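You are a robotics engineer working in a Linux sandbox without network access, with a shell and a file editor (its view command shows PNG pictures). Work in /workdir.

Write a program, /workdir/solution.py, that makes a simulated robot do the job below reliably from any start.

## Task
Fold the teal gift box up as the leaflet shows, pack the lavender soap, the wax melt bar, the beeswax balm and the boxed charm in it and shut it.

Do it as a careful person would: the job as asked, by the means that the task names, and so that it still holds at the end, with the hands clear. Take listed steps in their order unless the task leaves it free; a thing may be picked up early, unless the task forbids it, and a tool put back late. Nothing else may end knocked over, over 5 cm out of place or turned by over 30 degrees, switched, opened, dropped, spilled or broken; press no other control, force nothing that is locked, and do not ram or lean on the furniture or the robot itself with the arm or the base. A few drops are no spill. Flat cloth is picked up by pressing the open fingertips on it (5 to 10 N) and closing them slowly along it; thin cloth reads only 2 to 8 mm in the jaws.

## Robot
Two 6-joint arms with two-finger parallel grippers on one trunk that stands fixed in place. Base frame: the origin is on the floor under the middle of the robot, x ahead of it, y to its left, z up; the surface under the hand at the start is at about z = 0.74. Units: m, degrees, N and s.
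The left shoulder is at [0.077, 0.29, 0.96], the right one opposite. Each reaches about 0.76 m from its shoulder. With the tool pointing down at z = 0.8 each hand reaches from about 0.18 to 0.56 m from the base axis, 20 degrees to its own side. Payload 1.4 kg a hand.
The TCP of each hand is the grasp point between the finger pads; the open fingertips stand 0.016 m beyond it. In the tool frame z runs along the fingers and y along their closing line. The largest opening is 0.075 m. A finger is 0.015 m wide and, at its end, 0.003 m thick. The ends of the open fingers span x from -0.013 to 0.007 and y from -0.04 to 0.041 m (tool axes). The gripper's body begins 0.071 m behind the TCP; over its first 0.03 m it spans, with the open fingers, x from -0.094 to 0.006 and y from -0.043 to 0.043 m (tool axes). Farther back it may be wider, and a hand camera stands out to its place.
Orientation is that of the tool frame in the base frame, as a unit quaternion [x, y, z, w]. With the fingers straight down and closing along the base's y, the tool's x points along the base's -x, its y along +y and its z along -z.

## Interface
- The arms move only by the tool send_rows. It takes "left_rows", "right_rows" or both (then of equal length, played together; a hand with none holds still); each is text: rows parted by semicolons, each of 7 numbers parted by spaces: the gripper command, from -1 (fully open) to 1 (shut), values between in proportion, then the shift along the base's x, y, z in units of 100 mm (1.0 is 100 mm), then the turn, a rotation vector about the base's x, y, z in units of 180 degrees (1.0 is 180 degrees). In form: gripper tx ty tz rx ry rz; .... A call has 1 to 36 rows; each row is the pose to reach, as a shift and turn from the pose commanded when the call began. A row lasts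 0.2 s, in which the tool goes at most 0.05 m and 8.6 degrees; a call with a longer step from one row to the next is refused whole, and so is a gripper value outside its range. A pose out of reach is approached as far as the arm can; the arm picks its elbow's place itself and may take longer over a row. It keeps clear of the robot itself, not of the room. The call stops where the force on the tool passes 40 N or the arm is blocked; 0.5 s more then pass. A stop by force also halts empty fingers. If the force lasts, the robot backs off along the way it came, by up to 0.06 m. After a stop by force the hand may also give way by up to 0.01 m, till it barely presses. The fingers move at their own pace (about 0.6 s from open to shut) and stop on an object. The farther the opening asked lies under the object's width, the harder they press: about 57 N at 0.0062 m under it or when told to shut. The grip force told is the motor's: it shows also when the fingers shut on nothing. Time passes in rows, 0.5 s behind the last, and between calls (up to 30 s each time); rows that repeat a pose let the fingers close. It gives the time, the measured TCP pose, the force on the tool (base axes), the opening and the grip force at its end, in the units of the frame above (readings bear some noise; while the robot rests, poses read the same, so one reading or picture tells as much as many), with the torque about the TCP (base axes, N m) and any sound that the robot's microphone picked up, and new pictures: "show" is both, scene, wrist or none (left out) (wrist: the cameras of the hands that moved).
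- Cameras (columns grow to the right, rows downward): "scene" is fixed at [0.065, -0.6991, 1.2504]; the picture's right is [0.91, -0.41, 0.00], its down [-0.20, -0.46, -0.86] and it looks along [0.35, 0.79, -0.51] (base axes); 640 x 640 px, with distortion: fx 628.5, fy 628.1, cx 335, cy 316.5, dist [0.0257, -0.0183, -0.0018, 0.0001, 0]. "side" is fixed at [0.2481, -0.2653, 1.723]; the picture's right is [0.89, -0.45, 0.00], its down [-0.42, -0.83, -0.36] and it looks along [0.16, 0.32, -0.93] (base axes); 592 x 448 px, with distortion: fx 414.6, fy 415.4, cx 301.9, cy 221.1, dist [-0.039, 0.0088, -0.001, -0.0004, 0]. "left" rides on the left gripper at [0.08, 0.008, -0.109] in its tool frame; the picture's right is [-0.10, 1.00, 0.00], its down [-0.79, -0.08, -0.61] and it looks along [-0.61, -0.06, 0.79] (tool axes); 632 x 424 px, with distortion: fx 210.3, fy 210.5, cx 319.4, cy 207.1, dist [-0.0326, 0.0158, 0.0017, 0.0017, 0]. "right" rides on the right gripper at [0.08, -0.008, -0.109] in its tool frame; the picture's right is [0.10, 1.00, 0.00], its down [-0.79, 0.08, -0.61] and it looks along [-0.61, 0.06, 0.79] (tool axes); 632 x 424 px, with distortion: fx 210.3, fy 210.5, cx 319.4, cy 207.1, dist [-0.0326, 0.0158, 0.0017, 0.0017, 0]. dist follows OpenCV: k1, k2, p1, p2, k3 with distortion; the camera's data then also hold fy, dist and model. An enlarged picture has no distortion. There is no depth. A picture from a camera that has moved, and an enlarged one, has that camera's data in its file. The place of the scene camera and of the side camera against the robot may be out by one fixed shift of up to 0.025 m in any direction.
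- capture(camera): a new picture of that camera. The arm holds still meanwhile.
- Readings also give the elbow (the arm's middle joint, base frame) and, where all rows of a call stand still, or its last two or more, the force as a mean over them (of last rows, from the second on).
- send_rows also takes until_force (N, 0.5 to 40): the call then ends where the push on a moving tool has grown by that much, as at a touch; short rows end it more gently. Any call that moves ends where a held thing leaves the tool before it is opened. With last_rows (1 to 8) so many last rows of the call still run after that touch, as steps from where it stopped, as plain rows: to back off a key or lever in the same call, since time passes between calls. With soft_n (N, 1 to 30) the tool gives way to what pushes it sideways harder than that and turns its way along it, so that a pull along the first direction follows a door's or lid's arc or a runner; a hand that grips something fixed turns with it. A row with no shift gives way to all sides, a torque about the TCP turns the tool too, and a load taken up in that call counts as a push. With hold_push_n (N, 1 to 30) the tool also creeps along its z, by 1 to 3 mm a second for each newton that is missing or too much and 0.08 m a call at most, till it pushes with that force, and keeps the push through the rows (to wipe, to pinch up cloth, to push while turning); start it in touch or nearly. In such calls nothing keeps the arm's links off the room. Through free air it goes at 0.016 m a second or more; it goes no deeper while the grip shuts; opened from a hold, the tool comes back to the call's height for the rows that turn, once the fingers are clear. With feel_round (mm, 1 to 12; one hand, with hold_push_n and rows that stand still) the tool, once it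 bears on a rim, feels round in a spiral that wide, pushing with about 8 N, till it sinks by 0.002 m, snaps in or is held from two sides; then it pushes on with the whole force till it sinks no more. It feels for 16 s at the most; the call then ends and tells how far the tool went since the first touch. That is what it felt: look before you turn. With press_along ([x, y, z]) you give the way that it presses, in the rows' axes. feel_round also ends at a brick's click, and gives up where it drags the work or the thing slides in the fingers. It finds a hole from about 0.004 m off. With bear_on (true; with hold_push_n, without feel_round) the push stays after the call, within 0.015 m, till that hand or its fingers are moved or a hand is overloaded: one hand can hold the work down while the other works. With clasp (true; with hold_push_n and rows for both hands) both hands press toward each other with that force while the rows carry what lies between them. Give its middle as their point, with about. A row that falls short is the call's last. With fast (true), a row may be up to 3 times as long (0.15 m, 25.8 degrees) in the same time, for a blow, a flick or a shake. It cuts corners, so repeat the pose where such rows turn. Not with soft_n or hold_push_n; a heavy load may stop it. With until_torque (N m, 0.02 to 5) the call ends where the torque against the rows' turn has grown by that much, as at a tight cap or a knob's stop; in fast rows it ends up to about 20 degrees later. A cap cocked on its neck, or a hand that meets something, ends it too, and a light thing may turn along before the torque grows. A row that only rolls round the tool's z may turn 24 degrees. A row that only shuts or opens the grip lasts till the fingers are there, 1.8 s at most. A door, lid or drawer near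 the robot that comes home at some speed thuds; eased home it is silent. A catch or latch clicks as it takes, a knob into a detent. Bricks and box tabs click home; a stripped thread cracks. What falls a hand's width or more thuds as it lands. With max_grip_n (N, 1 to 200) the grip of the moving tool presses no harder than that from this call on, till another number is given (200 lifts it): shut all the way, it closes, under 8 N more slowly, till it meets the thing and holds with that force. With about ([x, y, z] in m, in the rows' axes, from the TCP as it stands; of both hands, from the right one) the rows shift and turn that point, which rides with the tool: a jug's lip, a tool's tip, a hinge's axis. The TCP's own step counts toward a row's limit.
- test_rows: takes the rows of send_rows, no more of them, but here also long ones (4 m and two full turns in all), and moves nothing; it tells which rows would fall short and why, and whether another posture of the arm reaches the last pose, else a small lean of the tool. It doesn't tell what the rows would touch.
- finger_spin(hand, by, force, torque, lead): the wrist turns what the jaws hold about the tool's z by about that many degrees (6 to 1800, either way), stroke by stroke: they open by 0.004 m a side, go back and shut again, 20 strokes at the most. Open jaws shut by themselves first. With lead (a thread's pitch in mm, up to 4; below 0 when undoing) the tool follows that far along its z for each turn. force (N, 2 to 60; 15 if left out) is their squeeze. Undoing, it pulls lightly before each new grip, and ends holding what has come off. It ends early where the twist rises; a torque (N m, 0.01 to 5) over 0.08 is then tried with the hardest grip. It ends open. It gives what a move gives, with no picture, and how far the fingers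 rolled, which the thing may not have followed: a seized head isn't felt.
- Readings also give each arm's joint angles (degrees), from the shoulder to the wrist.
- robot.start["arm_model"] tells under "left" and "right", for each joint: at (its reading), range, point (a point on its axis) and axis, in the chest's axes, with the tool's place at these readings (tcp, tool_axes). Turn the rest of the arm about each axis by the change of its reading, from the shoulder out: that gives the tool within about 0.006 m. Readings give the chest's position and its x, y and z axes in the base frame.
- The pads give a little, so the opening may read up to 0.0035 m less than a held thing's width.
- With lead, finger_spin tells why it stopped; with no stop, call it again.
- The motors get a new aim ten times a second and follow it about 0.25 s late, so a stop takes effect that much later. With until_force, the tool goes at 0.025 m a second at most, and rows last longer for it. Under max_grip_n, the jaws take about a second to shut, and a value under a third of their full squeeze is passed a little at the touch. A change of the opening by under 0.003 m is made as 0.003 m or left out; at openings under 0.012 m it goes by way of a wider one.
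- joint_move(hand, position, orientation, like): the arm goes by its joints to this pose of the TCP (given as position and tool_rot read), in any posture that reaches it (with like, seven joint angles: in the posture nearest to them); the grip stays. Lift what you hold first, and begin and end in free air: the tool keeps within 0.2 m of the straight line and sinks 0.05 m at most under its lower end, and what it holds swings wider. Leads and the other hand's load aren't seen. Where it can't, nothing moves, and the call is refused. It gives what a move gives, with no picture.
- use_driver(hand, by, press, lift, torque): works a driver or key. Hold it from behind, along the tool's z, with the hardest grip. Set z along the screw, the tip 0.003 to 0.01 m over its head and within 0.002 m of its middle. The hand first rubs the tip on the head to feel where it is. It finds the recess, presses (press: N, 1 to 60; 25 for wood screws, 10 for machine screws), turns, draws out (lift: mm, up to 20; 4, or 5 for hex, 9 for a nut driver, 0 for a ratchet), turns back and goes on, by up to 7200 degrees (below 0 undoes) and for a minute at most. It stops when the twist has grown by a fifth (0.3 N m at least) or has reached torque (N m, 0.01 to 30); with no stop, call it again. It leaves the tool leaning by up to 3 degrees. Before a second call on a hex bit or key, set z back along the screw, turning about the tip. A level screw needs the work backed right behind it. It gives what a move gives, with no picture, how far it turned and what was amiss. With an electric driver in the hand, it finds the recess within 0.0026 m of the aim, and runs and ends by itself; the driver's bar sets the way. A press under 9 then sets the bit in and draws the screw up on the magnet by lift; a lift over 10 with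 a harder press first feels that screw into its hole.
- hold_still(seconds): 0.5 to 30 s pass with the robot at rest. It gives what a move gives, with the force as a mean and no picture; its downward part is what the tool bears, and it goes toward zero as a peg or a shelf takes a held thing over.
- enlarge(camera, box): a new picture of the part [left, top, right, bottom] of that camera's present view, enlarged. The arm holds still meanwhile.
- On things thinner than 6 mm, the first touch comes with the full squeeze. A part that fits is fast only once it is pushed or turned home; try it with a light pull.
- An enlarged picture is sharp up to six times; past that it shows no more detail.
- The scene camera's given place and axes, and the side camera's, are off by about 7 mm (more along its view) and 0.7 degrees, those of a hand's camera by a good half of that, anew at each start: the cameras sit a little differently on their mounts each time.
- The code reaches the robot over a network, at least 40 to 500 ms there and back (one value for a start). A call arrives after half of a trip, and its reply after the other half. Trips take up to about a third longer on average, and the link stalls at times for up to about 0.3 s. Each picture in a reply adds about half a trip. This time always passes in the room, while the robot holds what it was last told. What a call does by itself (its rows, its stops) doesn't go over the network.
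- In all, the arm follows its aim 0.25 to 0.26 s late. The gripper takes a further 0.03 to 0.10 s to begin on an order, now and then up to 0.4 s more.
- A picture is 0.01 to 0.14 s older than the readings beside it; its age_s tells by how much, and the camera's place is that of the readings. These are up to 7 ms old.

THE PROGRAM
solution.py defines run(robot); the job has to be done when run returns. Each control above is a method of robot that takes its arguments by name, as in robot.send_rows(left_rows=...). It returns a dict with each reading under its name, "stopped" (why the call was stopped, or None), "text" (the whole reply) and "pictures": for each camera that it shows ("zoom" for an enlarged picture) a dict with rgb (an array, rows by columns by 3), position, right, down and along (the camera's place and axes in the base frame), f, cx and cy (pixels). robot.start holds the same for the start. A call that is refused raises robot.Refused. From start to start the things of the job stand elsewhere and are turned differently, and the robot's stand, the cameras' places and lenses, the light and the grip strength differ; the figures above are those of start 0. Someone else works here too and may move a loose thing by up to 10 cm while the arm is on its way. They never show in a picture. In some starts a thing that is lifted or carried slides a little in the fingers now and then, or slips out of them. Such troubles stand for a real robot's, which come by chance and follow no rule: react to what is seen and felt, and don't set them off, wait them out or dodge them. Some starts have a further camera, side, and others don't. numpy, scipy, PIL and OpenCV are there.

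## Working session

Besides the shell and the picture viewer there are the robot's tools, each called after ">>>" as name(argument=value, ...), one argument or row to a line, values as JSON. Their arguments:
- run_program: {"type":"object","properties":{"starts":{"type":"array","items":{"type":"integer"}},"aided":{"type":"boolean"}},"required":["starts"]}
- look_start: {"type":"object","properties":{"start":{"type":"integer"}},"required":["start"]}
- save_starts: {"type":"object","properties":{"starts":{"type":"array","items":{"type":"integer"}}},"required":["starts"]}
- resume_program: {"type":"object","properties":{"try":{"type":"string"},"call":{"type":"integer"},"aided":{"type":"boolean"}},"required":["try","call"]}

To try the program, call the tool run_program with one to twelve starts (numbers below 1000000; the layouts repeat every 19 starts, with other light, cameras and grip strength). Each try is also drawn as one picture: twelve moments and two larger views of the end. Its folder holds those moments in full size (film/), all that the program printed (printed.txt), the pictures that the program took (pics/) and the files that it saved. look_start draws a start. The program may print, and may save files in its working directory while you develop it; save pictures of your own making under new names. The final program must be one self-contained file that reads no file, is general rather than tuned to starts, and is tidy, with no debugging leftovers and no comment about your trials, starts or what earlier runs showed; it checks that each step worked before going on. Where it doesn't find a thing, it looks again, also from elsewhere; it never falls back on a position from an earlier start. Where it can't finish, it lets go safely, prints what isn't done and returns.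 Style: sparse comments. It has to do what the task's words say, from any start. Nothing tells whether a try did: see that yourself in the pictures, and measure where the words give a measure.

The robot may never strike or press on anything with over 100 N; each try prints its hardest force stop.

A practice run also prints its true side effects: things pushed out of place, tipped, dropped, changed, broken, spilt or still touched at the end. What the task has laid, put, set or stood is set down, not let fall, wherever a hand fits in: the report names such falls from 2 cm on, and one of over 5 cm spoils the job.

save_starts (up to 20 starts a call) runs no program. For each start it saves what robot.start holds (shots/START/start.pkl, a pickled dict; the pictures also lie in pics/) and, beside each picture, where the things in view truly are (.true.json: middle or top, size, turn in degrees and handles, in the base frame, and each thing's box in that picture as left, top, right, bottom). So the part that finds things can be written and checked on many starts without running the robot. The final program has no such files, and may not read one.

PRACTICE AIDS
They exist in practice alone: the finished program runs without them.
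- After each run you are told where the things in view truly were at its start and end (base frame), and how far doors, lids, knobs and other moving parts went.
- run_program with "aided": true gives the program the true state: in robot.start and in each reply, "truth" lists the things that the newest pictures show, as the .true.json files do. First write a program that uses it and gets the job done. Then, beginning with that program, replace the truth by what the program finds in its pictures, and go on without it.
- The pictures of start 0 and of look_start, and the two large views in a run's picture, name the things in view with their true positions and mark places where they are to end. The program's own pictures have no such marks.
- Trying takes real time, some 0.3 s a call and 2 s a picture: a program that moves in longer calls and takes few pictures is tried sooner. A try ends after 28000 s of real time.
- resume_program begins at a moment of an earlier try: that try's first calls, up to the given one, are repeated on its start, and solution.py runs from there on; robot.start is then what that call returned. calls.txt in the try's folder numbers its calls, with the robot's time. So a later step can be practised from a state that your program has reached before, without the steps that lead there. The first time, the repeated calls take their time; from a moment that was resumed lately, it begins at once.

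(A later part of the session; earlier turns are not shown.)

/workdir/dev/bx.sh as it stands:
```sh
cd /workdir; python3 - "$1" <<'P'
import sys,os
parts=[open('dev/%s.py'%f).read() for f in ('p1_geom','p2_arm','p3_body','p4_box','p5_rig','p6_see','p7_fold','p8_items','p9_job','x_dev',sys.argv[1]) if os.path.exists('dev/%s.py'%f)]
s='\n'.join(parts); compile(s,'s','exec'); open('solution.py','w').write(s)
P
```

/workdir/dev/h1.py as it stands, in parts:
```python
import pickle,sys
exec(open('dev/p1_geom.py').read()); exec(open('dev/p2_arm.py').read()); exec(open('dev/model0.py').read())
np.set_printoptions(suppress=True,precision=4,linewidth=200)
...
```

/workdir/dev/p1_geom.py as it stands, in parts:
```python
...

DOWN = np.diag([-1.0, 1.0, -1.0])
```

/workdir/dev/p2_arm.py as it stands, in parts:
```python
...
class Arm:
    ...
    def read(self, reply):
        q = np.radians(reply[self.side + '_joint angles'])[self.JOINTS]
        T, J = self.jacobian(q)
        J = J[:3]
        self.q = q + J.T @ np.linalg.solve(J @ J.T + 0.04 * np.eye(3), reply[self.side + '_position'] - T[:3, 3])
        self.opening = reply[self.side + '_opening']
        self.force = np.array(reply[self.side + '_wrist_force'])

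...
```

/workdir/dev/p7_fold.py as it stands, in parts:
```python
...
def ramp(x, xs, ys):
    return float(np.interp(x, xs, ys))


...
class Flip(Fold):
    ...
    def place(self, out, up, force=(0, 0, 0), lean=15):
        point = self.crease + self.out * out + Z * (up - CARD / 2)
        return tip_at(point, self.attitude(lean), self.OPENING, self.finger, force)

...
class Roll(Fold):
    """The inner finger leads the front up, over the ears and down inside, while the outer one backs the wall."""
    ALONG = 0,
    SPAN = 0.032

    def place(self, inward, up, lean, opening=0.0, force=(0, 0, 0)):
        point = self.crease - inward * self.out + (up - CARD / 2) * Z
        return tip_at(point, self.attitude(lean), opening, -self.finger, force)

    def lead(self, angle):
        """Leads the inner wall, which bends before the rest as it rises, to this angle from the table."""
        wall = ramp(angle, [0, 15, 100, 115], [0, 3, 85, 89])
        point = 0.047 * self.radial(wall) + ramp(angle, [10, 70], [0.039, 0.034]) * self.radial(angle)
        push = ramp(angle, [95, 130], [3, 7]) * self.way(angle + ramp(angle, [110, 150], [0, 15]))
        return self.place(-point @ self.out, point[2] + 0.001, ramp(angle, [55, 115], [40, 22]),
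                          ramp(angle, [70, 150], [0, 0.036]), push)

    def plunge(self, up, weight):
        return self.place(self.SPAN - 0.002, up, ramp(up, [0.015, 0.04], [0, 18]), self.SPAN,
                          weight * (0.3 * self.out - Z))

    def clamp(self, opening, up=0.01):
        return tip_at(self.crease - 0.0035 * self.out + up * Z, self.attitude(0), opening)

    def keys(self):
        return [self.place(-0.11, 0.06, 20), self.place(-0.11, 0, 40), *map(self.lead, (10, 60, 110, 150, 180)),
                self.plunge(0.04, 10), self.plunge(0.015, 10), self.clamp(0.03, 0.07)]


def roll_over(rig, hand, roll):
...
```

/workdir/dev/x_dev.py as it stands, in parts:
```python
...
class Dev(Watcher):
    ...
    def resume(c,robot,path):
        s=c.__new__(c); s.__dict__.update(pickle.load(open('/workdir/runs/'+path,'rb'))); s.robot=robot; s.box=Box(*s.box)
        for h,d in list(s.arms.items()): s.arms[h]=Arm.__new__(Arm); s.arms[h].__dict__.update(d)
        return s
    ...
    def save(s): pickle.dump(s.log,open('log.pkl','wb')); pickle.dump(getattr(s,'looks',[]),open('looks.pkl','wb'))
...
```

```bash
cd /workdir/dev; cat p6_see.py
```

```text
class View:
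    """A picture and the pose of its camera (x right, y down, z along)."""

    def __init__(self, picture, pose, blockers=()):
        self.pose = pose
        self.focal = np.array([picture['f'], picture.get('fy', picture['f'])])
        self.centre = np.array([picture['cx'], picture['cy']])
        self.dist = picture.get('dist', np.zeros(5))
        self.rgb = np.float32(picture['rgb'])
        self.blockers = np.reshape(blockers, (-1, 4))
        red, green, _ = cv2.split(self.rgb)
        self.teal = (green - red) / (green + red + 16)
        self.card = cv2.GaussianBlur(self.teal, (0, 0), 1.5) > 0.16
        dark = np.float32((self.rgb.max(-1) < 70) & ~self.card)
        self.arms = cv2.dilate(cv2.erode(dark, np.ones((7, 7))), np.ones((13, 13)))

    def project(self, points):
        local = carry(invert(self.pose), points)
        xy = local[..., :2] / np.maximum(local[..., 2:], 1e-3)
        r2 = np.minimum((xy ** 2).sum(-1, keepdims=True), 6)
        k1, k2, p1, p2 = self.dist[:4]
        return self.centre + self.focal * (xy * (1 + k1 * r2 + k2 * r2 ** 2 + 2 * xy @ [[p2], [p1]]) + r2 * [p2, p1])

    def sample(self, image, pixels, extend=True):
        border = cv2.BORDER_REPLICATE if extend else cv2.BORDER_CONSTANT
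        return cv2.remap(image, np.float32(pixels), None, cv2.INTER_LINEAR, borderMode=border)

    def verdicts(self):
        """Per pixel: 1 for card, -1 for anything else that is light, 0 for the dark of the arms."""
        return cv2.GaussianBlur(np.float32(np.where(self.card, 1, -1.0 * (self.rgb.max(-1) > 70))), (0, 0), 2)

    def shows(self, points):
        """Whether these points lie in the picture, with no arm before them."""
        pixels = self.project(points)
        seen = ((pixels > 3) & (pixels < np.array(self.teal.shape[::-1]) - 4)).all(-1)
        seen &= self.sample(self.arms, pixels[None])[0] < 0.5
        rays, balls = points - self.pose[:3, 3], self.blockers[:, :3] - self.pose[:3, 3]
        along = np.clip(unit(rays) @ balls.T, 0, np.linalg.norm(rays, axis=-1, keepdims=True))
        miss = (balls ** 2).sum(1) - 2 * along * (unit(rays) @ balls.T) + along ** 2
        return seen & (miss > self.blockers[:, 3] ** 2).all(-1)


def panel_edges():
    """Points along all outlines: panel number, place, outward direction, and whether the card is cut there."""
    found = []
    for number, panel in enumerate(PANELS.values()):
        for hole, corners in enumerate(panel.contours):
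            sense = np.sign(cv2.contourArea(np.float32(corners[:, :2]), True)) * (-1 if hole else 1)
            for a, b in zip(corners, np.roll(corners, -1, 0)):
                out, count = np.cross(unit(b - a), Z) * sense, int(np.linalg.norm(b - a) / 0.0045)
                found += [[number, *(a + (b - a) * (k + 0.5) / count), *out] for k in range(count)]
    found = np.array(found)
    beyond = found[:, 1:4] + 0.001 * found[:, 4:]
    return found[:, 0].astype(int), found[:, 1:4], found[:, 4:], ~np.any([p.covers(beyond) for p in PANELS.values()], 0)


OWNER, EDGE, OUTWARD, CUT = panel_edges()
NAMES = list(PANELS)


def hinges_of(name):
    return [] if name == 'base' else [name] + hinges_of(PANELS[name].parent)


MOVES = np.array([[hinge in hinges_of(name) for hinge in NAMES] for name in NAMES])


def card_depth(frames, eye, points):
    """How far along each ray, as a share of the way to its point, the nearest card lies."""
    nearest = np.full(len(points), np.inf)
    for name, panel in PANELS.items():
        back = invert(frames[name])
        start, rays = carry(back, eye), (points - eye) @ back[:3, :3].T
        share = (CARD / 2 - start[2]) / (rays[:, 2] + 1e-12)
        hit = (share > 0) & panel.covers(start + share[:, None] * rays)
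        nearest[hit] = np.minimum(nearest[hit], share[hit])
    return nearest


Marks = namedtuple('Marks', 'owner point across pixel normal stripe cut')


def expected_marks(view, box):
    """Edges that the view should show: steps from teal to other things, and pale cut edges between teal faces."""
    frames, eye = box.frames(), view.pose[:3, 3]
    poses = np.array([frames[name] for name in NAMES])[OWNER]
    points = np.einsum('nij,nj->ni', poses[:, :3, :3], EDGE) + poses[:, :3, 3]
    planes = np.array([invert(frames[name])[2] for name in NAMES]) - [0, 0, 0, CARD / 2]
    edge_on = planes[np.abs(planes @ [*eye, 1]) < 0.016]
    keep = np.flatnonzero(view.shows(points) & (np.abs(points @ edge_on[:, :3].T + edge_on[:, 3]) > 0.003).all(1))
    points, faces = points[keep], poses[keep, :3, 2]
    outward = np.einsum('nij,nj->ni', poses[keep, :3, :3], OUTWARD[keep])
    rays = points - eye
    across = unit(np.cross(rays, np.cross(faces, outward)))
    across *= np.sign((across * outward).sum(1, keepdims=True))
    near_face = -CARD / 2 * np.sign((faces * rays).sum(1)) * (faces * across).sum(1)
    pixel = view.project(points)
    normal = (view.project(points + MM * across) - pixel) / MM
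    along = unit(view.project(points + MM * np.cross(faces, outward)) - pixel)
    normal -= along * (normal * along).sum(1, keepdims=True)
    scale = np.linalg.norm(normal, axis=1) + 1e-9
    probes = [points + across * offset[:, None] for offset in
              (0 * scale, np.abs(near_face) + 2.5 / scale, np.abs(near_face) + 4.5 / scale, near_face - 2.5 / scale)]
    here, outside, further, inside = card_depth(frames, eye, np.vstack(probes)).reshape(4, -1)
    hidden = 1 - 0.006 / np.linalg.norm(rays, axis=1)
    width = -2 * near_face * scale
    stripe = np.isfinite(outside)
    good = (np.minimum(here, outside) > hidden) & np.isfinite(inside) \
        & np.where(stripe, CUT[keep] & (width > 1.6), np.isinf(further))
    points += across * np.where(stripe | ~CUT[keep], 0, near_face)[:, None]
    marks = OWNER[keep], points, across / scale[:, None], view.project(points), unit(normal), stripe * width, CUT[keep]
    return Marks(*(field[good] for field in marks))


def responses(view, marks, reach):
    """How well each mark fits at each half-pixel offset along its normal."""
    pad = 8
    offsets = np.arange(-2 * (reach + pad), 2 * (reach + pad) + 1) / 2
    lines = marks.pixel[:, None] + offsets[:, None] * marks.normal[:, None]
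    along = marks.normal[:, None, ::-1] * [1, -1]
    teal = np.mean([view.sample(view.teal, lines + k * along) for k in (-1.5, 0, 1.5)], 0)
    teal = np.clip(teal / max(0.08, 0.6 * np.percentile(teal, 80)), 0, 1)
    columns = np.arange(2 * pad, len(offsets) - 2 * pad)
    span = np.minimum(np.round(marks.stripe + 3), 2 * pad).astype(int)[:, None]
    before, after = (np.take_along_axis(teal, columns + k * span, 1) for k in (-1, 1))
    middle = (teal[:, columns - 1] + teal[:, columns] + teal[:, columns + 1]) / 3
    step = (before + teal[:, columns - 1] - after - teal[:, columns + 1]) / 2
    return offsets[columns], np.where(marks.stripe[:, None] > 0, np.minimum(before, after) - middle, step)


def support(view, box, reach=2):
    """The number of marks that the picture bears out, and the number expected."""
    marks = expected_marks(view, box)
    if not len(marks.owner):
        return 0.0, 0
    return np.clip(responses(view, marks, reach)[1].max(1) / 0.5, 0, 1).sum(), len(marks.owner)


def merit(view, box):
    found, expected = support(view, box)
    return found - 0.45 * expected


ARM_SPREAD = np.r_[np.radians([0.8, 0.8, 0.8, 3, 3, 3]), 0.004, 0.004, 0.004]
POSTURE_SPREAD = np.radians([0.1, 0.1, 0.12, 0.3, 0.3, 0.3])
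PLACE, KEPT, ANGLES, POSTURE = slice(0, 3), slice(0, 21), slice(21, 36), slice(36, 42)
ARM_ERRORS = {'left': slice(3, 12), 'right': slice(12, 21)}


class Fit:
    """One step of a Kalman filter over the box's place and the arms' errors, with the folds' angles fitted alongside."""

    def __init__(self, view, arm, box, covariance, doubt):
        self.view, self.arm, self.prior, self.doubt = copy.copy(view), arm, box, doubt
        loose = [doubt.get(name, 4 if box.angles[name] else 0.5) for name in NAMES]
        self.covariance = np.diag(np.r_[np.zeros(KEPT.stop), np.radians(loose), POSTURE_SPREAD] ** 2)
        self.covariance[KEPT, KEPT] = covariance
        self.state = np.zeros(POSTURE.stop)
        self.update()

    def update(self):
        arm, state = self.arm, self.state
        errors = state[ARM_ERRORS[arm.side]]
        tool, self.jacobian = arm.jacobian(arm.q + arm.offset + errors[:6] + state[POSTURE])
        self.tool = frame(arm.shift + errors[6:]) @ tool
        self.view.pose = self.tool @ arm.mount
        changes = dict(zip(NAMES, np.degrees(state[ANGLES])))
        self.box = Box(nudged(self.prior.pose, np.r_[state[:2], 0, 0, 0, state[2]]),
                       {name: angle + changes[name] * (name in self.doubt or angle != 0)
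                        for name, angle in self.prior.angles.items()})

    def slopes(self, marks):
        """Pixels by which each mark moves with each part of the state."""
        frames = self.box.frames()
        creases = np.array([carry(frames[name], panel.crease) for name, panel in PANELS.items()])
        axes = np.array([frames[name][:3, :3] @ panel.axis for name, panel in PANELS.items()])
        pull = marks.across / (marks.across ** 2).sum(1, keepdims=True)
        joints = -np.c_[pull, np.cross(marks.point - self.tool[:3, 3], pull)] @ self.jacobian
        J = np.zeros((len(pull), POSTURE.stop))
        J[:, PLACE] = np.c_[pull[:, :2], np.cross(marks.point - self.box.pose[:3, 3], pull)[:, 2]]
        J[:, ANGLES] = MOVES[marks.owner] * (np.cross(marks.point[:, None] - creases, pull[:, None]) * axes).sum(2)
        J[:, ARM_ERRORS[self.arm.side]] = np.c_[joints, -pull]
        J[:, POSTURE] = joints
        return J

    def improve(self, reaches):
        precision = self.precision = np.linalg.inv(self.covariance)
        for reach in reaches:
            marks = expected_marks(self.view, self.box)
            if not len(marks.owner):
                return
            offsets, fits = responses(self.view, marks, reach)
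            peak = (fits * np.exp(-(offsets / reach) ** 2)).argmax(1)
            near = np.maximum(fits - 0.15, 0) ** 2 * (np.abs(offsets - offsets[peak, None]) <= 1.5) + 1e-9
            miss = near @ offsets / near.sum(1)
            weight = (fits[np.arange(len(peak)), peak] > 0.3) * np.where(marks.cut, 1, 0.25) / (0.5 + reach / 3) ** 2
            J, step = self.slopes(marks), np.zeros(POSTURE.stop)
            for _ in range(5):
                w = weight / (1 + ((miss - J @ step) / (reach / 4)) ** 2)
                self.precision = J.T @ (J * w[:, None]) + precision
                step = np.linalg.solve(self.precision, J.T @ (w * miss) - precision @ self.state)
            self.state += step
            self.update()

    @property
    def merit(self):
        return merit(self.view, self.box)

    def try_angles(self, name, angles):
        now = self.box.angles[name]
        angle = max(angles, key=lambda a: merit(self.view, self.box.bent({name: a})) - 0.01 * abs(a - now))
        self.prior = self.prior.bent({name: angle})
        self.state[ANGLES.start + NAMES.index(name)] = 0
        self.update()

    def trusted(self):
        found, expected = support(self.view, self.box)
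        return found > 30 and found > 0.68 * expected

    def spread(self, name):
        k = ANGLES.start + NAMES.index(name)
        return np.degrees(np.sqrt(np.linalg.inv(self.precision)[k, k]))


def locate(views, box, span, swing):
    """Searches for the place at which the box's outline best matches the teal in the views."""
    frames, back = box.frames(), invert(box.pose)
    poses = np.array([frames[name] for name in NAMES])[OWNER[::4]]
    inner, outer = (np.einsum('nij,nj->ni', poses[:, :3, :3], EDGE[::4] + k * OUTWARD[::4]) + poses[:, :3, 3]
                    for k in (-0.01, 0.014))
    probes = []
    for view in views:
        beyond = outer[np.isinf(card_depth(frames, view.pose[:3, 3], outer))]
        votes = np.r_[np.full(len(inner), len(beyond) / len(inner)), -np.ones(len(beyond))]
        probes.append((view, view.verdicts(), carry(back, np.vstack([inner, beyond])), votes))
    pose = box.pose
    for reach, step, sweep, angle_step in ((span, 0.016, swing, 8), (0.016, 0.004, 8, 2)):
        steps = np.arange(-reach, reach + MM, step)
        shifts = np.array([(x, y, 0) for x in steps for y in steps])
        found = []
        for angle in np.arange(-sweep, sweep + 1, angle_step):
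            turned = frame(pose[:3, 3], rz(angle) @ pose[:3, :3])
            scores = sum(view.sample(verdicts, view.project(carry(turned, points) + shifts[:, None]), False) @ votes
                         for view, verdicts, points, votes in probes)
            found.append((scores.max(), frame(shifts[scores.argmax()]) @ turned))
        pose = max(found, key=lambda entry: entry[0])[1]
    return Box(pose, box.angles)


class Watcher(Rig):
    """A rig that follows the box with its hand cameras."""

    def __init__(self, robot):
        super().__init__(robot)
        self.covariance = np.diag(np.r_[0.03, 0.03, 0.15, ARM_SPREAD, ARM_SPREAD] ** 2)
        # The shift makes up for what the joint offsets do to the fingertips in the middle of the table.
        for hand, arm in self.arms.items():
            mixing, part = np.eye(9), ARM_ERRORS[hand]
            middle = self.joints(hand, [tool_at(frame([0.38, 0.1 * SIGN[hand], 0.8], DOWN))])[0]
            mixing[6:, :6] = -arm.jacobian(middle)[1][:3]
            self.covariance[part, part] = mixing @ self.covariance[part, part] @ mixing.T

    def view(self, hand):
        picture = self.call('capture', camera=hand)['pictures'][hand]
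        self.arms[hand].read_camera(picture)
        pose = self.arms[hand].pose() @ self.arms[hand].mount
        balls = np.vstack([body(arm, arm.q, arm.opening) for arm in self.arms.values()])
        return View(picture, pose, balls[np.linalg.norm(balls[:, :3] - pose[:3, 3], axis=1) > balls[:, 3] + 0.03])

    def disturb(self, distance):
        self.covariance[PLACE, PLACE] += np.diag([distance, distance, 6 * distance]) ** 2

    def fitted(self, hand, view, box, unsure, afresh):
        covariance = self.covariance.copy()
        covariance[PLACE, PLACE] += afresh * np.diag([0.03, 0.03, 0.15]) ** 2
        fit = Fit(view, self.arms[hand], box, covariance, dict.fromkeys(unsure, 8))
        fit.improve((32, 24, 16, 10, 6, 4))
        for name, angles in unsure.items():
            fit.try_angles(name, angles)
        fit.improve((6, 4, 3, 3))
        return fit

    def look(self, hand, unsure=None, view=None):
        """Updates the box from this hand's camera; unsure gives the angles to be tried for some folds."""
        unsure, view = unsure or {}, view or self.view(hand)
        fit = self.fitted(hand, view, self.box, unsure, False)
        if not fit.trusted():
            fit = self.fitted(hand, view, locate([view], self.box, 0.12, 32), unsure, True)
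        if not fit.trusted():
            raise Trouble('the box is not seen where it should be')
        self.accept(fit)
        return fit

    def find_blank(self):
        views = [self.view(hand) for hand in SIDES]
        guesses = [locate(views, Box(frame([0.42, 0, TABLE], rz(yaw))), 0.2, 48) for yaw in range(0, 360, 90)]
        fits = [[self.fitted(hand, view, guess, {}, True) for hand, view in zip(SIDES, views)] for guess in guesses]
        fit = max(max(fits, key=lambda pair: sum(fit.merit for fit in pair)), key=lambda fit: fit.merit)
        if not fit.trusted():
            raise Trouble('the flat box is not seen')
        self.accept(fit)

    def accept(self, fit):
        self.box, self.covariance = fit.box, np.linalg.inv(fit.precision)[KEPT, KEPT]
        for hand, arm in self.arms.items():
            errors = fit.state[ARM_ERRORS[hand]]
            arm.offset, arm.shift = arm.offset + errors[:6], arm.shift + errors[6:]
        fit.arm.local = fit.state[POSTURE]

    def find_fingertips(self, hand):
        """Trims the camera's place on the hand by where it shows the two fingertips."""
        arm = self.arms[hand]
        view = View(self.call('enlarge', camera=hand, box=[225, 145, 415, 272])['pictures']['zoom'], arm.mount)
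        bright = cv2.GaussianBlur(view.rgb.max(-1), (0, 0), 0.8)
        r, rows, misses = int(view.focal[0] * 0.075), [], []
        for finger in (-1, 1):
            point = np.array([0.0055, finger * (arm.opening / 2 + 0.003), 0.016])
            pixel = view.project(point)
            slopes = (view.project(point + 1e-4 * np.eye(3)) - pixel).T / 1e-4
            corner = np.maximum(pixel.astype(int) - r, 0)
            patch = bright[corner[1]:int(pixel[1] + 1.5 * r), corner[0]:int(pixel[0] + r)]
            dark, light = np.percentile(patch[-r // 3:], 5), np.median(patch[:r // 3])
            _, labels, stats, _ = cv2.connectedComponentsWithStats(np.uint8(patch < dark + 0.55 * (light - dark)))
            if light < dark + 25 or len(stats) < 2:
                return False
            spots, up = np.argwhere(labels == 1 + stats[1:, 4].argmax())[:, ::-1] + corner, unit(slopes[:, 0])
            heights = spots @ up
            apex = spots[heights > heights.max() - view.focal[0] * 0.004].mean(0)
            rows.append(-slopes)
            misses.append(apex + up * (heights.max() + 0.3 - apex @ up) - pixel)
        J, miss = np.vstack(rows), np.concatenate(misses)
        shift = np.linalg.lstsq(J, miss, rcond=None)[0]
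        if np.linalg.norm(shift) > 0.014 or np.abs(miss - J @ shift).max() > view.focal[0] * 0.005:
            return False
        arm.mount = frame(shift) @ arm.mount
        return True
```

```bash
cd /workdir/dev; cat p9_job.py x_dev.py e13.py e14.py lg.py m.py
```

```text
def survey(rig):
    """Finds the blank, and learns each arm's errors by looking at it from several postures."""
    rig.find_blank()
    for hand in SIDES:
        rig.look(hand)
    rig.move({hand: [rest_aim(hand)] for hand in SIDES})
    for hand, sign in SIGN.items():
        flip, trimmed = np.array([1, sign, 1]), False
        middle = np.clip(rig.box.at(40, 0) * flip, [0.36, 0, 0], [0.43, 0.1, 1])
        for shift, yaw, lean in (([-0.03, 0.12, 0.08], 0, [0, 40, 0]), ([0.1, 0.06, 0.1], -20, [-25, 0, 0]),
                                 ([-0.02, 0.03, 0.1], -70, [0, 0, 0]), ([0, 0.1, 0.1], 50, [0, 0, 0])):
            rig.travel(hand, tool_at(frame((middle + shift) * flip, attitude(yaw * sign, lean * flip))), hold=3)
            trimmed = trimmed or rig.find_fingertips(hand)
            rig.look(hand)
        rig.travel(hand, rest_aim(hand))


def begin(rig, work, pin):
    """Pins the card, and fits the stroke to where the working hand then sees it."""
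    press(rig, pin)
    rig.travel(work.hand, work.stroke.keys()[0], hold=2)
    return aimed(rig, work)


def aimed(rig, work, unsure=None):
    rig.disturb(0.005)
    rig.look(work.hand, unsure)
    return type(work.stroke)(rig.box, *work.stroke.recipe)


def pry_up(rig, name):
    for _ in range(4):
        work = plan_fold(rig, Pry, name, 28)
        rig.say('pry', name, work.hand, round(work.score, 2), work.stroke.recipe[2:])
        make_way(rig, work)
        rig.travel(work.hand, work.stroke.keys()[0], hold=2)
        if lift_edge(rig, work.hand, aimed(rig, work)):
            rig.box = rig.box.bent({name: 12})
            aimed(rig, work, {name: range(8, 30, 2)})
            return
    raise Trouble(f'the {name} does not lift')


def fold_flat(rig, name, top, spots, seconds=4):
    for _ in range(3):
        if rig.box.angles[name] < 15:
            pry_up(rig, name)
        work = plan_fold(rig, Flip, name, top)
        pin = plan_pin(rig, work, [rig.box.at(*spot, 3) for spot in spots], 22, rig.box)
        rig.plans(name, work, pin)
        turn_over(rig, work.hand, begin(rig, work, pin), rig.box.angles[name], seconds)
        let_up(rig, pin)
        # Folded nearly flat, a side bends its ears back against the card under them.
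        ears = [ear for ear, panel in PANELS.items() if panel.parent == name and ear.endswith('ear')]
        rig.box = rig.box.bent({name: SET * top} | dict.fromkeys(ears, -40))
        aimed(rig, work, {name: range(0, 120, 3)} | dict.fromkeys(ears, range(-60, 10, 4)))
        if rig.box.angles[name] > 0.5 * top:
            return
    raise Trouble(f'the {name} does not stay up')


def crease_front(rig):
    """One hand lifts the box by a side wall, so that the other can get under the front and bend it up."""
    work = plan_fold(rig, Roll, 'front wall', 90)
    hand, holder = work.hand, other(work.hand)
    haul = plan_haul(rig, rig.box, rig.box.pose, [holder]).stroke
    take_wall(rig, holder, haul)
    rig.travel(hand, work.stroke.keys()[0], hold=2)
    roll = aimed(rig, work)
    roll.crease += 0.055 * rig.box.way(PANELS[haul.name].out)
    rig.move({hand: [roll.place(-0.115, 0.02, 40), roll.place(-0.115, 0.002, 40)]})
    rig.move({holder: [haul.aim(rig.box, up=0.03)]}, step=0.015)
    rig.note('lifted', haul.name)
    rig.move({hand: [roll.place(-0.085, 0.002, 40)]}, step=0.015)
    rig.move({holder: [haul.aim(rig.box), haul.aim(rig.box, weight=6)]}, step=0.015)
    rig.note('lowered')
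    rig.move({hand: [roll.lead(angle) for angle in range(10, 61, 10)]}, step=0.01, hold=10)
    rig.note('led')
    rig.move({hand: [roll.lead(30), roll.place(-0.115, 0.03, 40), roll.keys()[0]]})
    leave_wall(rig, holder, haul)
    aimed(rig, work, {'front wall': range(0, 60, 2)})


def fold_front(rig):
    crease_front(rig)
    work = plan_fold(rig, Roll, 'front wall', 90)
    pin = plan_pin(rig, work, [rig.box.at(30, y, 3) for y in (0, 40, -40)], 22, rig.box)
    rig.plans('front', work, pin)
    roll = begin(rig, work, pin)
    rig.checkpoint('pinned')
    roll_over(rig, work.hand, roll)
    let_up(rig, pin)
    rig.box = rig.box.bent(dict.fromkeys(('front wall', 'wall top', 'inner wall'), 90))
    aimed(rig, work, {'front wall': range(0, 120, 3)})


def fold_ear(rig, side, end, top):
    name = f'{side} {end} ear'
    work = plan_tuck(rig, rig.box, name, top, (side,))
    spots = [rig.box.at(25 if end == 'front' else -25, -SIGN[side] * 35, 3), rig.box.at(150, -SIGN[side] * 40, 3)]
    pin = plan_pin(rig, work, spots, 14, rig.box)
    rig.plans(name, work, pin)
    swing_in(rig, work.hand, begin(rig, work, pin), 3)
    let_up(rig, pin)
    rig.box = rig.box.bent({name: 0.7 * top})
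    aimed(rig, work, {name: range(-60, 120, 3)})


def bring(rig, x, y, yaw):
    goal = frame([x, y, TABLE], rz(yaw))
    for _ in range(4):
        miss = gap(rig.box.pose, goal)
        if np.linalg.norm(miss[:3]) < 0.015 and abs(miss[5]) < 0.08:
            return
        plan = plan_haul(rig, rig.box, goal)
        rig.say('haul', plan.hand, plan.stroke.name, round(plan.score, 2))
        drag(rig, plan.hand, plan.stroke)

import pickle, time
np.set_printoptions(suppress=True, linewidth=200, precision=2)
class Dev(Watcher):
    told={}; loud=False
    def __init__(s,robot):
        s.calls=0; s.log=[]; s.truth={}; s.time=0; s.views={h:[] for h in SIDES}; super().__init__(robot); s.take(robot.start)
    def take(s,r):
        if r.get('pictures'):
            for t in r.get('truth',[]): s.truth[t['name'].replace('teal gift box ','')]=t|{'call':s.calls}
    def call(s,name,**kw):
        r=super().call(name,**kw); s.calls+=1; s.time=r.get('time',s.time); s.take(r)
        s.log.append(dict(call=s.calls,name=name,r=r,q={h:a.q.copy() for h,a in s.arms.items()},order={h:a.order.copy() for h,a in s.arms.items()},pose={h:a.pose() for h,a in s.arms.items()},mount={h:a.mount for h,a in s.arms.items()}))
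        extra=[(k+': '+str(v))[:200] for k,v in r.items() if not (k in('stopped','text','time','pictures','truth') or k.startswith(('left_','right_','chest')) or 'joints allow' in k or k=='taken' or 'of its own' in k or k==r['stopped'] or k=='stops so far')]
        if r['stopped'] or extra: print('!',s.calls,(r['stopped'] or '')[:90],extra if not r['stopped'] else '')
        return r
    def checkpoint(s,name):
        pickle.dump(s.__dict__|dict(robot=None,log=[],looks=[],box=(s.box.pose,s.box.angles),arms={h:a.__dict__ for h,a in s.arms.items()}),open(name+'.pkl','wb'))
        print('checkpoint',name,'call',s.calls,'t',s.time)
    @classmethod
    def resume(c,robot,path):
        s=c.__new__(c); s.__dict__.update(pickle.load(open('/workdir/runs/'+path,'rb'))); s.robot=robot; s.box=Box(*s.box)
        for h,d in list(s.arms.items()): s.arms[h]=Arm.__new__(Arm); s.arms[h].__dict__.update(d)
        return s
    @classmethod
    def at(c,robot,run,call):
        k=next(k for k in pickle.load(open(f'/workdir/runs/{run}/looks.pkl','rb')) if k['call']==call)
        s=c.__new__(c); s.__dict__.update(robot=robot,calls=call,log=[],truth=k['truth'],time=0,clutter={},box=Box(*k['box']),covariance=k['cov'],arms={})
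        s.__dict__.update(k.get('more',{}))
        for h,d in k['arms'].items(): s.arms[h]=Arm.__new__(Arm); s.arms[h].__dict__.update(d)
        return s
    def save(s): pickle.dump(s.log,open('log.pkl','wb')); pickle.dump(getattr(s,'looks',[]),open('looks.pkl','wb'))
    def true_box(s):
        b=s.truth['teal gift box']; return Box(frame([*b['centre'][:2],TABLE],rz(b['yaw']+90)),{k:t['now'] for k,t in s.truth.items() if 'now' in t})
    def note(s,*what,cam='side'):
        s.call('capture',camera=cam); b=s.truth['teal gift box']
        print(s.calls,*what,b['centre'],b['yaw'],b['tilt'],' '.join(short(k)+'=%d'%s.truth[k]['now'] for k in NAMES[1:] if k in s.truth and s.truth[k]['call']==s.calls and abs(s.truth[k]['now']-s.told.get(k,0))>1.5 and not s.told.update({k:s.truth[k]['now']})))
    def say(s,*w):
        if 'sweep' not in w[0] or s.loud: print(s.calls,*w)
    def plans(s,name,work,pin): print(name,work.hand,round(work.score,2),work.stroke.recipe[2:],'pin',round(pin.score,2),round(pin.stroke.weight),(carry(invert(s.box.pose),pin.stroke.spot)*1000).round()[:2],pin.stroke.R[:,2])
    def look(s,hand,unsure=None,view=None):
        view=view or s.view(hand); s.looks=getattr(s,'looks',[])
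        s.looks.append(dict(call=s.calls,hand=hand,unsure=unsure,box=(s.box.pose,s.box.angles),cov=s.covariance.copy(),arms={h:copy.deepcopy(a.__dict__) for h,a in s.arms.items()},truth=copy.deepcopy(s.truth)))
        fit=super().look(hand,unsure,view); t=s.truth.get('teal gift box'); e=''
        if t and t['call']==s.calls: e=np.r_[(s.box.pose[:2,3]-t['centre'][:2])*1000,wrap(heading(s.box.pose[:3,0])-90-t['yaw'])].round().astype(int)
        tr=lambda k:'/%.0f'%s.truth[k]['now'] if k in s.truth and s.truth[k]['call']==s.calls else ''
        bad=[k for k in NAMES[1:] if k in (unsure or {}) or tr(k) and abs(s.truth[k]['now']-s.box.angles[k])>4]
        print(s.calls,' look',hand[0],'%d/%d'%support(fit.view,s.box),e,' '.join('%s=%.0f%s~%.0f'%(short(k),s.box.angles[k],tr(k),fit.spread(k)) for k in bad))
        return fit
    def items(s):
        s.call('capture',camera='side'); s.clutter={k:np.array([[*t['centre'][:2],0.735,0.035]]) for k,t in s.truth.items() if k in ITEMS}
short=lambda k:''.join(w[0] for w in k.split())+k[-1]
ITEMS=('lavender soap','wax melt bar','beeswax balm','boxed charm')
def do_park(g,name,to):
    t=g.truth[name]; h='left' if to[1]>0 else 'right'; p=np.array([*t['centre'][:2],TABLE+0.02]); g.clutter.pop(name,0)
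    n=toward_shoulder(g,h,p); yaw=heading(-n)
    if 'balm' not in name: yaw+=wrap(t['yaw']+(0 if t['size'][0]>t['size'][1] else 90)-yaw,180)
    R=next(R for R in (attitude(yaw,k*n) for k in (0,10,20,30,40)) if g.joints(h,[tool_at(frame(p+z*Z,R)) for z in (0,0.07)]))
    q=np.array([*to,p[2]+0.001]); A=lambda p,z,o:tool_at(frame(p+z*Z,R),o)
    g.travel(h,A(p,0.06,OPEN)); g.move({h:[A(p,0,OPEN)]},step=0.02); g.grip(h,0,12); print(name,g.arms[h].opening)
    g.move({h:[A(p,0.04,0),A(q,0.04,0),A(q,0.01,0),A(q,0,0)]},hold=1); g.grip(h,OPEN); g.move({h:[A(q,0.06,OPEN)]})
def run(robot):
    g=Dev(robot)
    try:
        survey(g); g.items(); g.checkpoint('cal')
        do_park(g,'boxed charm',(0.45,-0.42)); do_park(g,'beeswax balm',(0.33,-0.42)); g.travel('right',rest_aim('right')); g.items()
        fold_flat(g,'left side',156,[(0,-25),(0,-45)],8); bring(g,0.375,0,0)
        fold_flat(g,'right side',156,[(0,25),(0,45)],8); g.checkpoint('sides')
        for sd in SIDES: fold_ear(g,sd,'back',118); fold_ear(g,sd,'front',105)
        g.checkpoint('ears')
        for sd in SIDES: fold_flat(g,sd+' lid wing',165,[(195,-SIGN[sd]*y) for y in (5,20,35)])
        g.checkpoint('wings')
        bring(g,0.39,0.0,-90); g.checkpoint('B')
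        fold_front(g); g.checkpoint('front')
    finally: g.save()
def run(robot):
    g=Dev.resume(robot,'039_start11/B.pkl')
    try:
        fold_front(g); g.checkpoint('front')
    finally: g.save()
import pickle,sys,numpy as np
np.set_printoptions(suppress=True,precision=1,linewidth=220)
L=pickle.load(open(f'/workdir/runs/{sys.argv[1]}/log.pkl','rb')); a,b=int(sys.argv[2]),int(sys.argv[3])
for l in L:
    r=l['r']
    if a<=l['call']<=b and 'left_position' in r and l['name'] not in('capture','enlarge'):
        for h in sys.argv[4:]: print(l['call'],r['time'],h[0],l['pose'][h][:3,3]*1000,np.degrees(l['q'][h]).round(0),np.degrees(l['order'][h]-l['q'][h]),r[h+'_wrist_force'],r[h+'_opening'])
import sys,glob,cv2,numpy as np
run,cam=sys.argv[1:3]; box=[int(x) for x in sys.argv[3].split(',')] if len(sys.argv)>3 and ',' in sys.argv[3] else None
fs=sorted(glob.glob(f'/workdir/runs/{run}/pics/*_{cam}.png'),key=lambda f:int(f.split('/')[-1].split('_')[0]))
rest=[a for a in sys.argv[3:] if ',' not in a]
if rest: fs=eval('fs['+rest[0]+']')
ims=[]
for f in fs:
    im=cv2.imread(f)
    if box: im=im[box[1]:box[3],box[0]:box[2]]
    n=int(np.ceil(np.sqrt(len(fs)))); s=min(1200/n/im.shape[1],3); im=cv2.resize(im,None,fx=s,fy=s,interpolation=cv2.INTER_CUBIC if s>1 else cv2.INTER_AREA)
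    cv2.putText(im,f.split('/')[-1][:4],(4,16),0,0.6,(0,0,255),2); ims.append(im)
ims+=[ims[0]*0]*(-len(ims)%n)
cv2.imwrite('/tmp/m.png',np.vstack([np.hstack(ims[i:i+n]) for i in range(0,len(ims),n)]))
```

View /workdir/start0/pics/000_side.png

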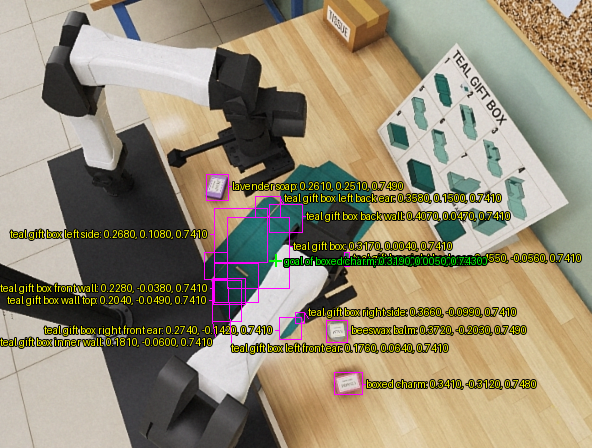

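```bash
cd /workdir; tail -22 runs/051_start6/printed.txt; python3 dev/lg.py 051_start6 277 305 left; python3 dev/m.py 051_start6 scene 200,200,500,450
```

```text
263 lifted right side [0.388, -0.001, 0.758] -180.0 9 lfer=81 lber=86 rse=77 rfer=77 rber=85 rlwg=100
266 lowered [0.388, -0.005, 0.742] 179.0 0 fwl=7 wtp=3 iwl=3 rse=86
268 led [0.388, -0.005, 0.741] 179.0 0 fwl=49 wtp=7 iwl=6 lfer=84 rfer=83
272  look l 301/327 [3 0 0] fwl=25/24~1
front left 1.0 (0, 1, 8) pin 0.8 22 [30.  0.] [-0.01  0.39 -0.92]
277  look l 145/156 [3 2 0] 
checkpoint pinned call 277 t 568.4
280 110 [-60.27   0.97  83.11] [0.389, -0.005, 0.741] 179.0 0 fwl=90 wtp=14 iwl=12 lse=86 lfer=90 rse=83 rfer=91
282 140 [-42.96   1.23  69.68] [0.389, -0.005, 0.741] 179.0 0 wtp=46 rfer=93
284 180 [-40.99   2.1   63.16] [0.389, -0.005, 0.741] 179.0 0 wtp=56 lfer=92 rse=85
286 0.042 [-44.45   2.65  59.75] [-1.7  2.2 20.7] [0.389, -0.005, 0.741] 179.0 0 wtp=60 iwl=10
288 0.032 [-43.17   2.71  56.76] [-2.7  2.4 21.3] [0.389, -0.005, 0.741] 179.0 0 wtp=65
290 0.022 [-41.77   2.42  52.44] [-3.2  1.4 23.1] [0.389, -0.005, 0.741] 179.0 0 wtp=73 rse=87
292 0.012 [-42.23   2.92  49.14] [-3.4  0.4 27.3] [0.389, -0.005, 0.741] 179.0 0 wtp=80 lse=88
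checkpoint plunged call 292 t 585.3
294 clamp [-58.3    3.12  48.97] 0.0149 [0.389, -0.005, 0.741] 179.0 0 wtp=85 iwl=5 rse=89 rfer=91
296 squeezed 15 [-67.74   3.89  48.79] 0.0 [0.389, -0.005, 0.741] 179.0 0 wtp=88 iwl=1 lfer=90
298 squeezed 25 [-67.74   3.89  48.79] 0.0 [0.389, -0.005, 0.741] 179.0 0 
300 squeezed 35 [-67.74   3.89  48.79] 0.0 [0.389, -0.005, 0.741] 179.0 0 
303 free [0.389, -0.005, 0.741] 179.0 0 fwl=73 wtp=69 iwl=3 rfer=88
305  look l 81/103 [2 3 1] fwl=69/71~2 wtp=90/69~4 iwl=90/4~4 lfer=79/88~4 rfer=76/88~4
checkpoint front call 305 t 596.1
278 571.6 l [397.7 177.6 754.3] [  3.  44. 110.  20.  53.  10.] [ 0.5 -0.9  1.1 -1.6 -0.   1.4] [2.0, 0.2, -0.9] 0.0
279 576.5 l [396.5  73.  833.8] [ 23.  33. 100.  33.  71.  28.] [ 1.4  1.5 -1.2 -0.1 -0.2  1.7] [-3.1, 5.4, 3.1] 0.0178
281 578.0 l [396.5  61.5 818.2] [25. 36. 99. 32. 73. 30.] [ 0.7  2.3  0.8 -0.4  1.4  0.4] [-0.4, 2.0, 5.3] 0.0314
283 579.8 l [397.2  61.7 810.9] [ 25.  37. 100.  31.  74.  30.] [-0.   5.   2.3 -0.4  5.2 -0.6] [-0.1, 0.7, 17.8] 0.0363
285 581.5 l [397.6  62.8 809.2] [26. 38. 97. 34. 76. 30.] [ 0.5  5.6  2.1  0.7  8.8 -0.8] [-1.7, 2.2, 20.7] 0.032
287 582.8 l [397.6  60.4 808.2] [28. 39. 93. 39. 81. 31.] [ 0.5  6.5  2.4 -0.6  8.3 -0.6] [-2.7, 2.4, 21.3] 0.0317
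289 584.0 l [397.4  57.4 806.4] [31. 42. 88. 45. 88. 33.] [ 0.2  7.3  2.5 -1.9  6.7 -0.5] [-3.2, 1.4, 23.1] 0.0317
291 585.3 l [397.8  56.6 804.8] [33. 44. 84. 49. 93. 34.] [ 0.2  8.1  2.8 -3.4  5.5 -0.3] [-3.4, 0.4, 27.3] 0.032
293 586.8 l [398.1  63.8 805.1] [33. 43. 86. 48. 95. 33.] [-0.5  3.1  2.5 -4.9  0.8 -0.9] [-0.8, -2.0, 15.4] 0.0149
295 588.4 l [398.9  65.9 805.1] [32. 43. 86. 47. 94. 32.] [-0.2  3.4  2.1 -4.5  1.1 -0.1] [-1.3, -0.5, 13.0] 0.0
297 589.5 l [398.9  65.9 805.1] [32. 43. 86. 47. 94. 32.] [-0.2  3.4  2.1 -4.5  1.1 -0.1] [-0.3, 0.5, 13.8] 0.0
299 590.6 l [398.9  65.9 805.1] [32. 43. 86. 47. 94. 32.] [-0.2  3.4  2.1 -4.5  1.1 -0.1] [-0.1, 0.3, 13.5] 0.0
301 592.0 l [399.3  64.4 804.7] [32. 43. 86. 47. 94. 32.] [-0.2  3.3  2.1 -4.2  1.6 -0.1] [-1.3, 0.8, 13.0] 0.0297
302 593.3 l [398.7  70.5 826.1] [32. 41. 84. 52. 95. 32.] [-0.  -1.1 -1.3  1.9  0.2  0. ] [-0.7, 0.1, -0.8] 0.03
304 596.1 l [396.3  72.4 828.1] [32. 41. 83. 54. 95. 32.] [-0.  -1.  -0.9  0.7  0.   0. ] [-0.7, 0.4, -0.8] 0.03
```

View /tmp/m.png

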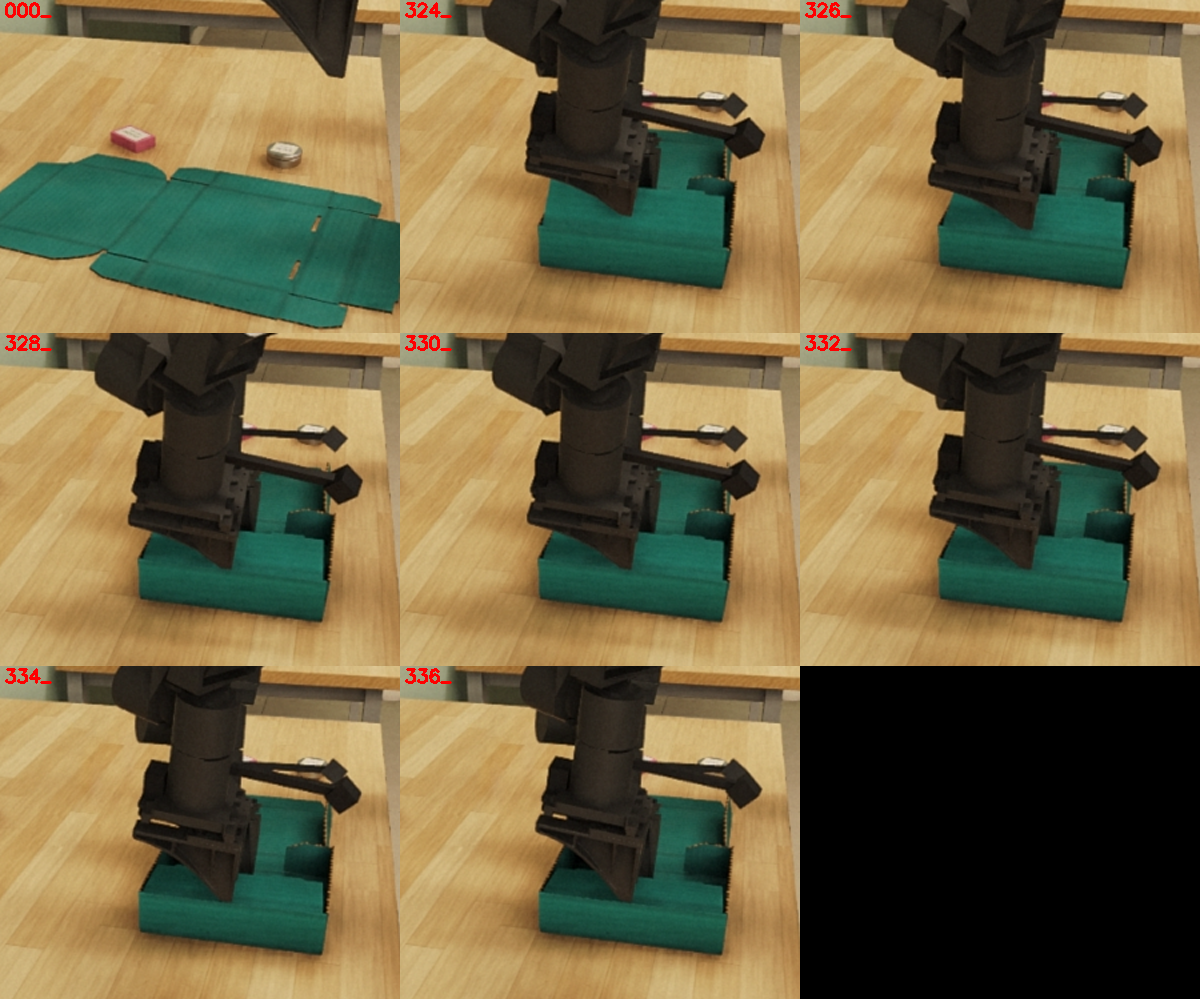

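```bash
cd /workdir/dev; python3 - <<'P'
s=open('p7_fold.py').read()
s=s.replace("    SPAN = 0.032\n","    SPAN = 0.046\n")
s=s.replace("ramp(angle, [70, 150], [0, 0.036]), push)","ramp(angle, [70, 150], [0, self.SPAN]), push)")
s=s.replace("return self.place(self.SPAN - 0.002, up, ramp(up, [0.015, 0.04], [0, 18]), self.SPAN,","return self.place(0.035, up, ramp(up, [0.015, 0.04], [0, 18]), self.SPAN,")
open('p7_fold.py','w').write(s)
s=open('p1_geom.py').read()
s=s.replace("DOWN = np.diag([-1.0, 1.0, -1.0])\n\n\nDOWN","DOWN")
open('p1_geom.py','w').write(s)
P
cat > e14.py <<'P'
def run(robot):
    g=Dev.resume(robot,'051_start6/pinned.pkl')
    try:
        roll_over(g,'left',Roll(g.box,'front wall',90,0,1,8))
    finally: g.save()
P
sh bx.sh e14
```

```text
(no output)
```

>>> resume_program(
  try="051_start6",
  call=277,
  aided=true,
)

```text
start 6: the program ran to its end; ended at 593 s after 26 calls; force stops 0; side effects: gw box is still touched; picture: runs/052_start6/film.png
truly, at the start (base frame, m): teal gift box middle [0.386, -0.015, 0.741], turned -100.0 degrees; lavender soap middle [0.34, 0.211, 0.749], turned -44.0 degrees; teal gift box inside top [0.388, -0.015, 0.743], turned -100.0 degrees; wax melt bar middle [0.445, 0.23, 0.748], turned -3.0 degrees; beeswax balm middle [0.358, -0.214, 0.749], turned -13.0 degrees; boxed charm middle [0.567, -0.224, 0.748], turned -34.0 degrees; teal gift box right front ear middle [0.267, -0.11, 0.741], turned to -0.0 degrees (shut 90.0, open 0.0); teal gift box left front ear middle [0.305, 0.115, 0.741], turned to -0.0 degrees (shut 90.0, open 0.0); teal gift box right side middle [0.367, -0.127, 0.741], turned to 0.0 degrees (shut 90.0, open 0.0); teal gift box left side middle [0.406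, 0.098, 0.741], turned to 0.0 degrees (shut 90.0, open 0.0); teal gift box front wall middle [0.288, 0.002, 0.741], turned to -0.0 degrees (shut 90.0, open 0.0); teal gift box wall top middle [0.263, 0.006, 0.741], turned to -0.0 degrees (shut 90.0, open 0.0); teal gift box inner wall middle [0.238, 0.011, 0.741], turned to -0.0 degrees (shut 90.0, open 0.0); teal gift box right back ear middle [0.464, -0.144, 0.741], turned to 0.0 degrees (shut 90.0, open 0.0); teal gift box left back ear middle [0.503, 0.081, 0.741], turned to 0.0 degrees (shut 90.0, open 0.0); teal gift box back wall middle [0.484, -0.032, 0.741], turned to -0.0 degrees (shut 90.0, open 0.0)
truly, at the end (base frame, m): teal gift box middle [0.389, -0.005, 0.741], turned 179.0 degrees; lavender soap middle [0.365, 0.234, 0.749], turned -23.0 degrees; teal gift box inside top [0.389, -0.006, 0.743], turned 179.0 degrees; wax melt bar middle [0.445, 0.23, 0.748], turned -3.0 degrees; beeswax balm middle [0.332, -0.419, 0.749], turned -14.0 degrees; boxed charm middle [0.449, -0.42, 0.748], turned -34.0 degrees; teal gift box wall top middle [0.39, 0.069, 0.788], turned to 69.8 degrees (shut 90.0, open 0.0); teal gift box inner wall middle [0.39, 0.065, 0.767], turned to 108.2 degrees (shut 90.0, open 0.0); teal gift box front wall middle [0.39, 0.072, 0.764], turned to 89.7 degrees (shut 90.0, open 0.0); teal gift box back wall middle [0.387, -0.104, 0.742], turned to 0.0 degrees (shut 90.0, open 0.0); teal gift box right back ear middle [0.322, -0.079, 0.764], turned to 85.8 degrees (shut 90.0, open 0.0); teal gift box left back ear middle [0.454, -0.08, 0.764], turned to 86.6 degrees (shut 90.0, open 0.0); teal gift box left front ear middle [0.453, 0.068, 0.764], turned to 89.6 degrees (shut 90.0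, open 0.0); teal gift box right front ear middle [0.327, 0.07, 0.764], turned to 89.6 degrees (shut 90.0, open 0.0); teal gift box right side middle [0.297, -0.003, 0.764], turned to 90.0 degrees (shut 90.0, open 0.0); teal gift box left side middle [0.48, -0.006, 0.764], turned to 90.0 degrees (shut 90.0, open 0.0)
truly, parts that move: teal gift box right front ear turns from 90 (shut) to 0 (open) degrees: -0 at the start, -76.5 to 135.1 on the way, 89.6 at the end; teal gift box left front ear turns from 90 (shut) to 0 (open) degrees: -0 at the start, -75.7 to 140.6 on the way, 89.6 at the end; teal gift box right side turns from 90 (shut) to 0 (open) degrees: 0 at the start, 0 to 160.1 on the way, 90 at the end; teal gift box left side turns from 90 (shut) to 0 (open) degrees: 0 at the start, 0 to 159.8 on the way, 90 at the end; teal gift box front wall turns from 90 (shut) to 0 (open) degrees: -0 at the start, -0 to 90.7 on the way, 89.7 at the end; teal gift box wall top turns from 90 (shut) to 0 (open) degrees: -0 at the start, -0 to 97.5 on the way, 69.8 at the end; teal gift box inner wall turns from 90 (shut) to 0 (open) degrees: -0 at the start, -0 to 109.5 on the way, 108.2 at the end; teal gift box right back ear turns from 90 (shut) to 0 (open) degrees: 0 at the start, -76.5 to 151.1 on the way, 85.8 at the end
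280 110 [-59.66   0.56  83.97] [0.389, -0.005, 0.741] 179.0 0 fwl=90 wtp=14 iwl=12 lse=86 lfer=90 lber=86 rse=83 rfer=91 rber=85
282 140 [-41.58   0.69  70.09] [0.389, -0.005, 0.741] 179.0 0 wtp=46 rfer=93
284 180 [-43.25   1.74  43.1 ] [0.389, -0.005, 0.741] 179.0 0 fwl=82 wtp=93 lse=89 rse=89 rfer=89
286 0.042 [-43.16   1.26  38.13] [-2.   0.6  8.8] [0.389, -0.005, 0.741] 179.0 0 wtp=86 iwl=31
288 0.032 [-49.71  -0.11  17.47] [-1.9 -0.5  6. ] [0.389, -0.005, 0.741] 179.0 0 fwl=88 wtp=97 iwl=49
290 0.022 [-47.65  -2.07   4.78] [-2.  -0.6  2.1] [0.389, -0.005, 0.741] 179.0 0 iwl=52
292 0.012 [-45.92  -1.95   3.53] [-1.7  1.1  7.9] [0.389, -0.005, 0.741] 179.0 0 
checkpoint plunged call 292 t 584.9
294 clamp [-50.75  -0.21   4.69] 0.0274 [0.389, -0.005, 0.741] 179.0 0 iwl=61
296 squeezed 15 [-54.38  -0.24   4.55] 0.0238 [0.389, -0.005, 0.741] 179.0 0 wtp=92 iwl=68
298 squeezed 25 [-57.    -0.24   4.45] 0.0208 [0.389, -0.005, 0.741] 179.0 0 wtp=83 iwl=81
300 squeezed 35 [-68.55  -0.57   4.66] 0.0089 [0.389, -0.005, 0.741] 179.0 0 fwl=90 wtp=70 iwl=109
303 free [0.389, -0.005, 0.741] 179.0 0
```

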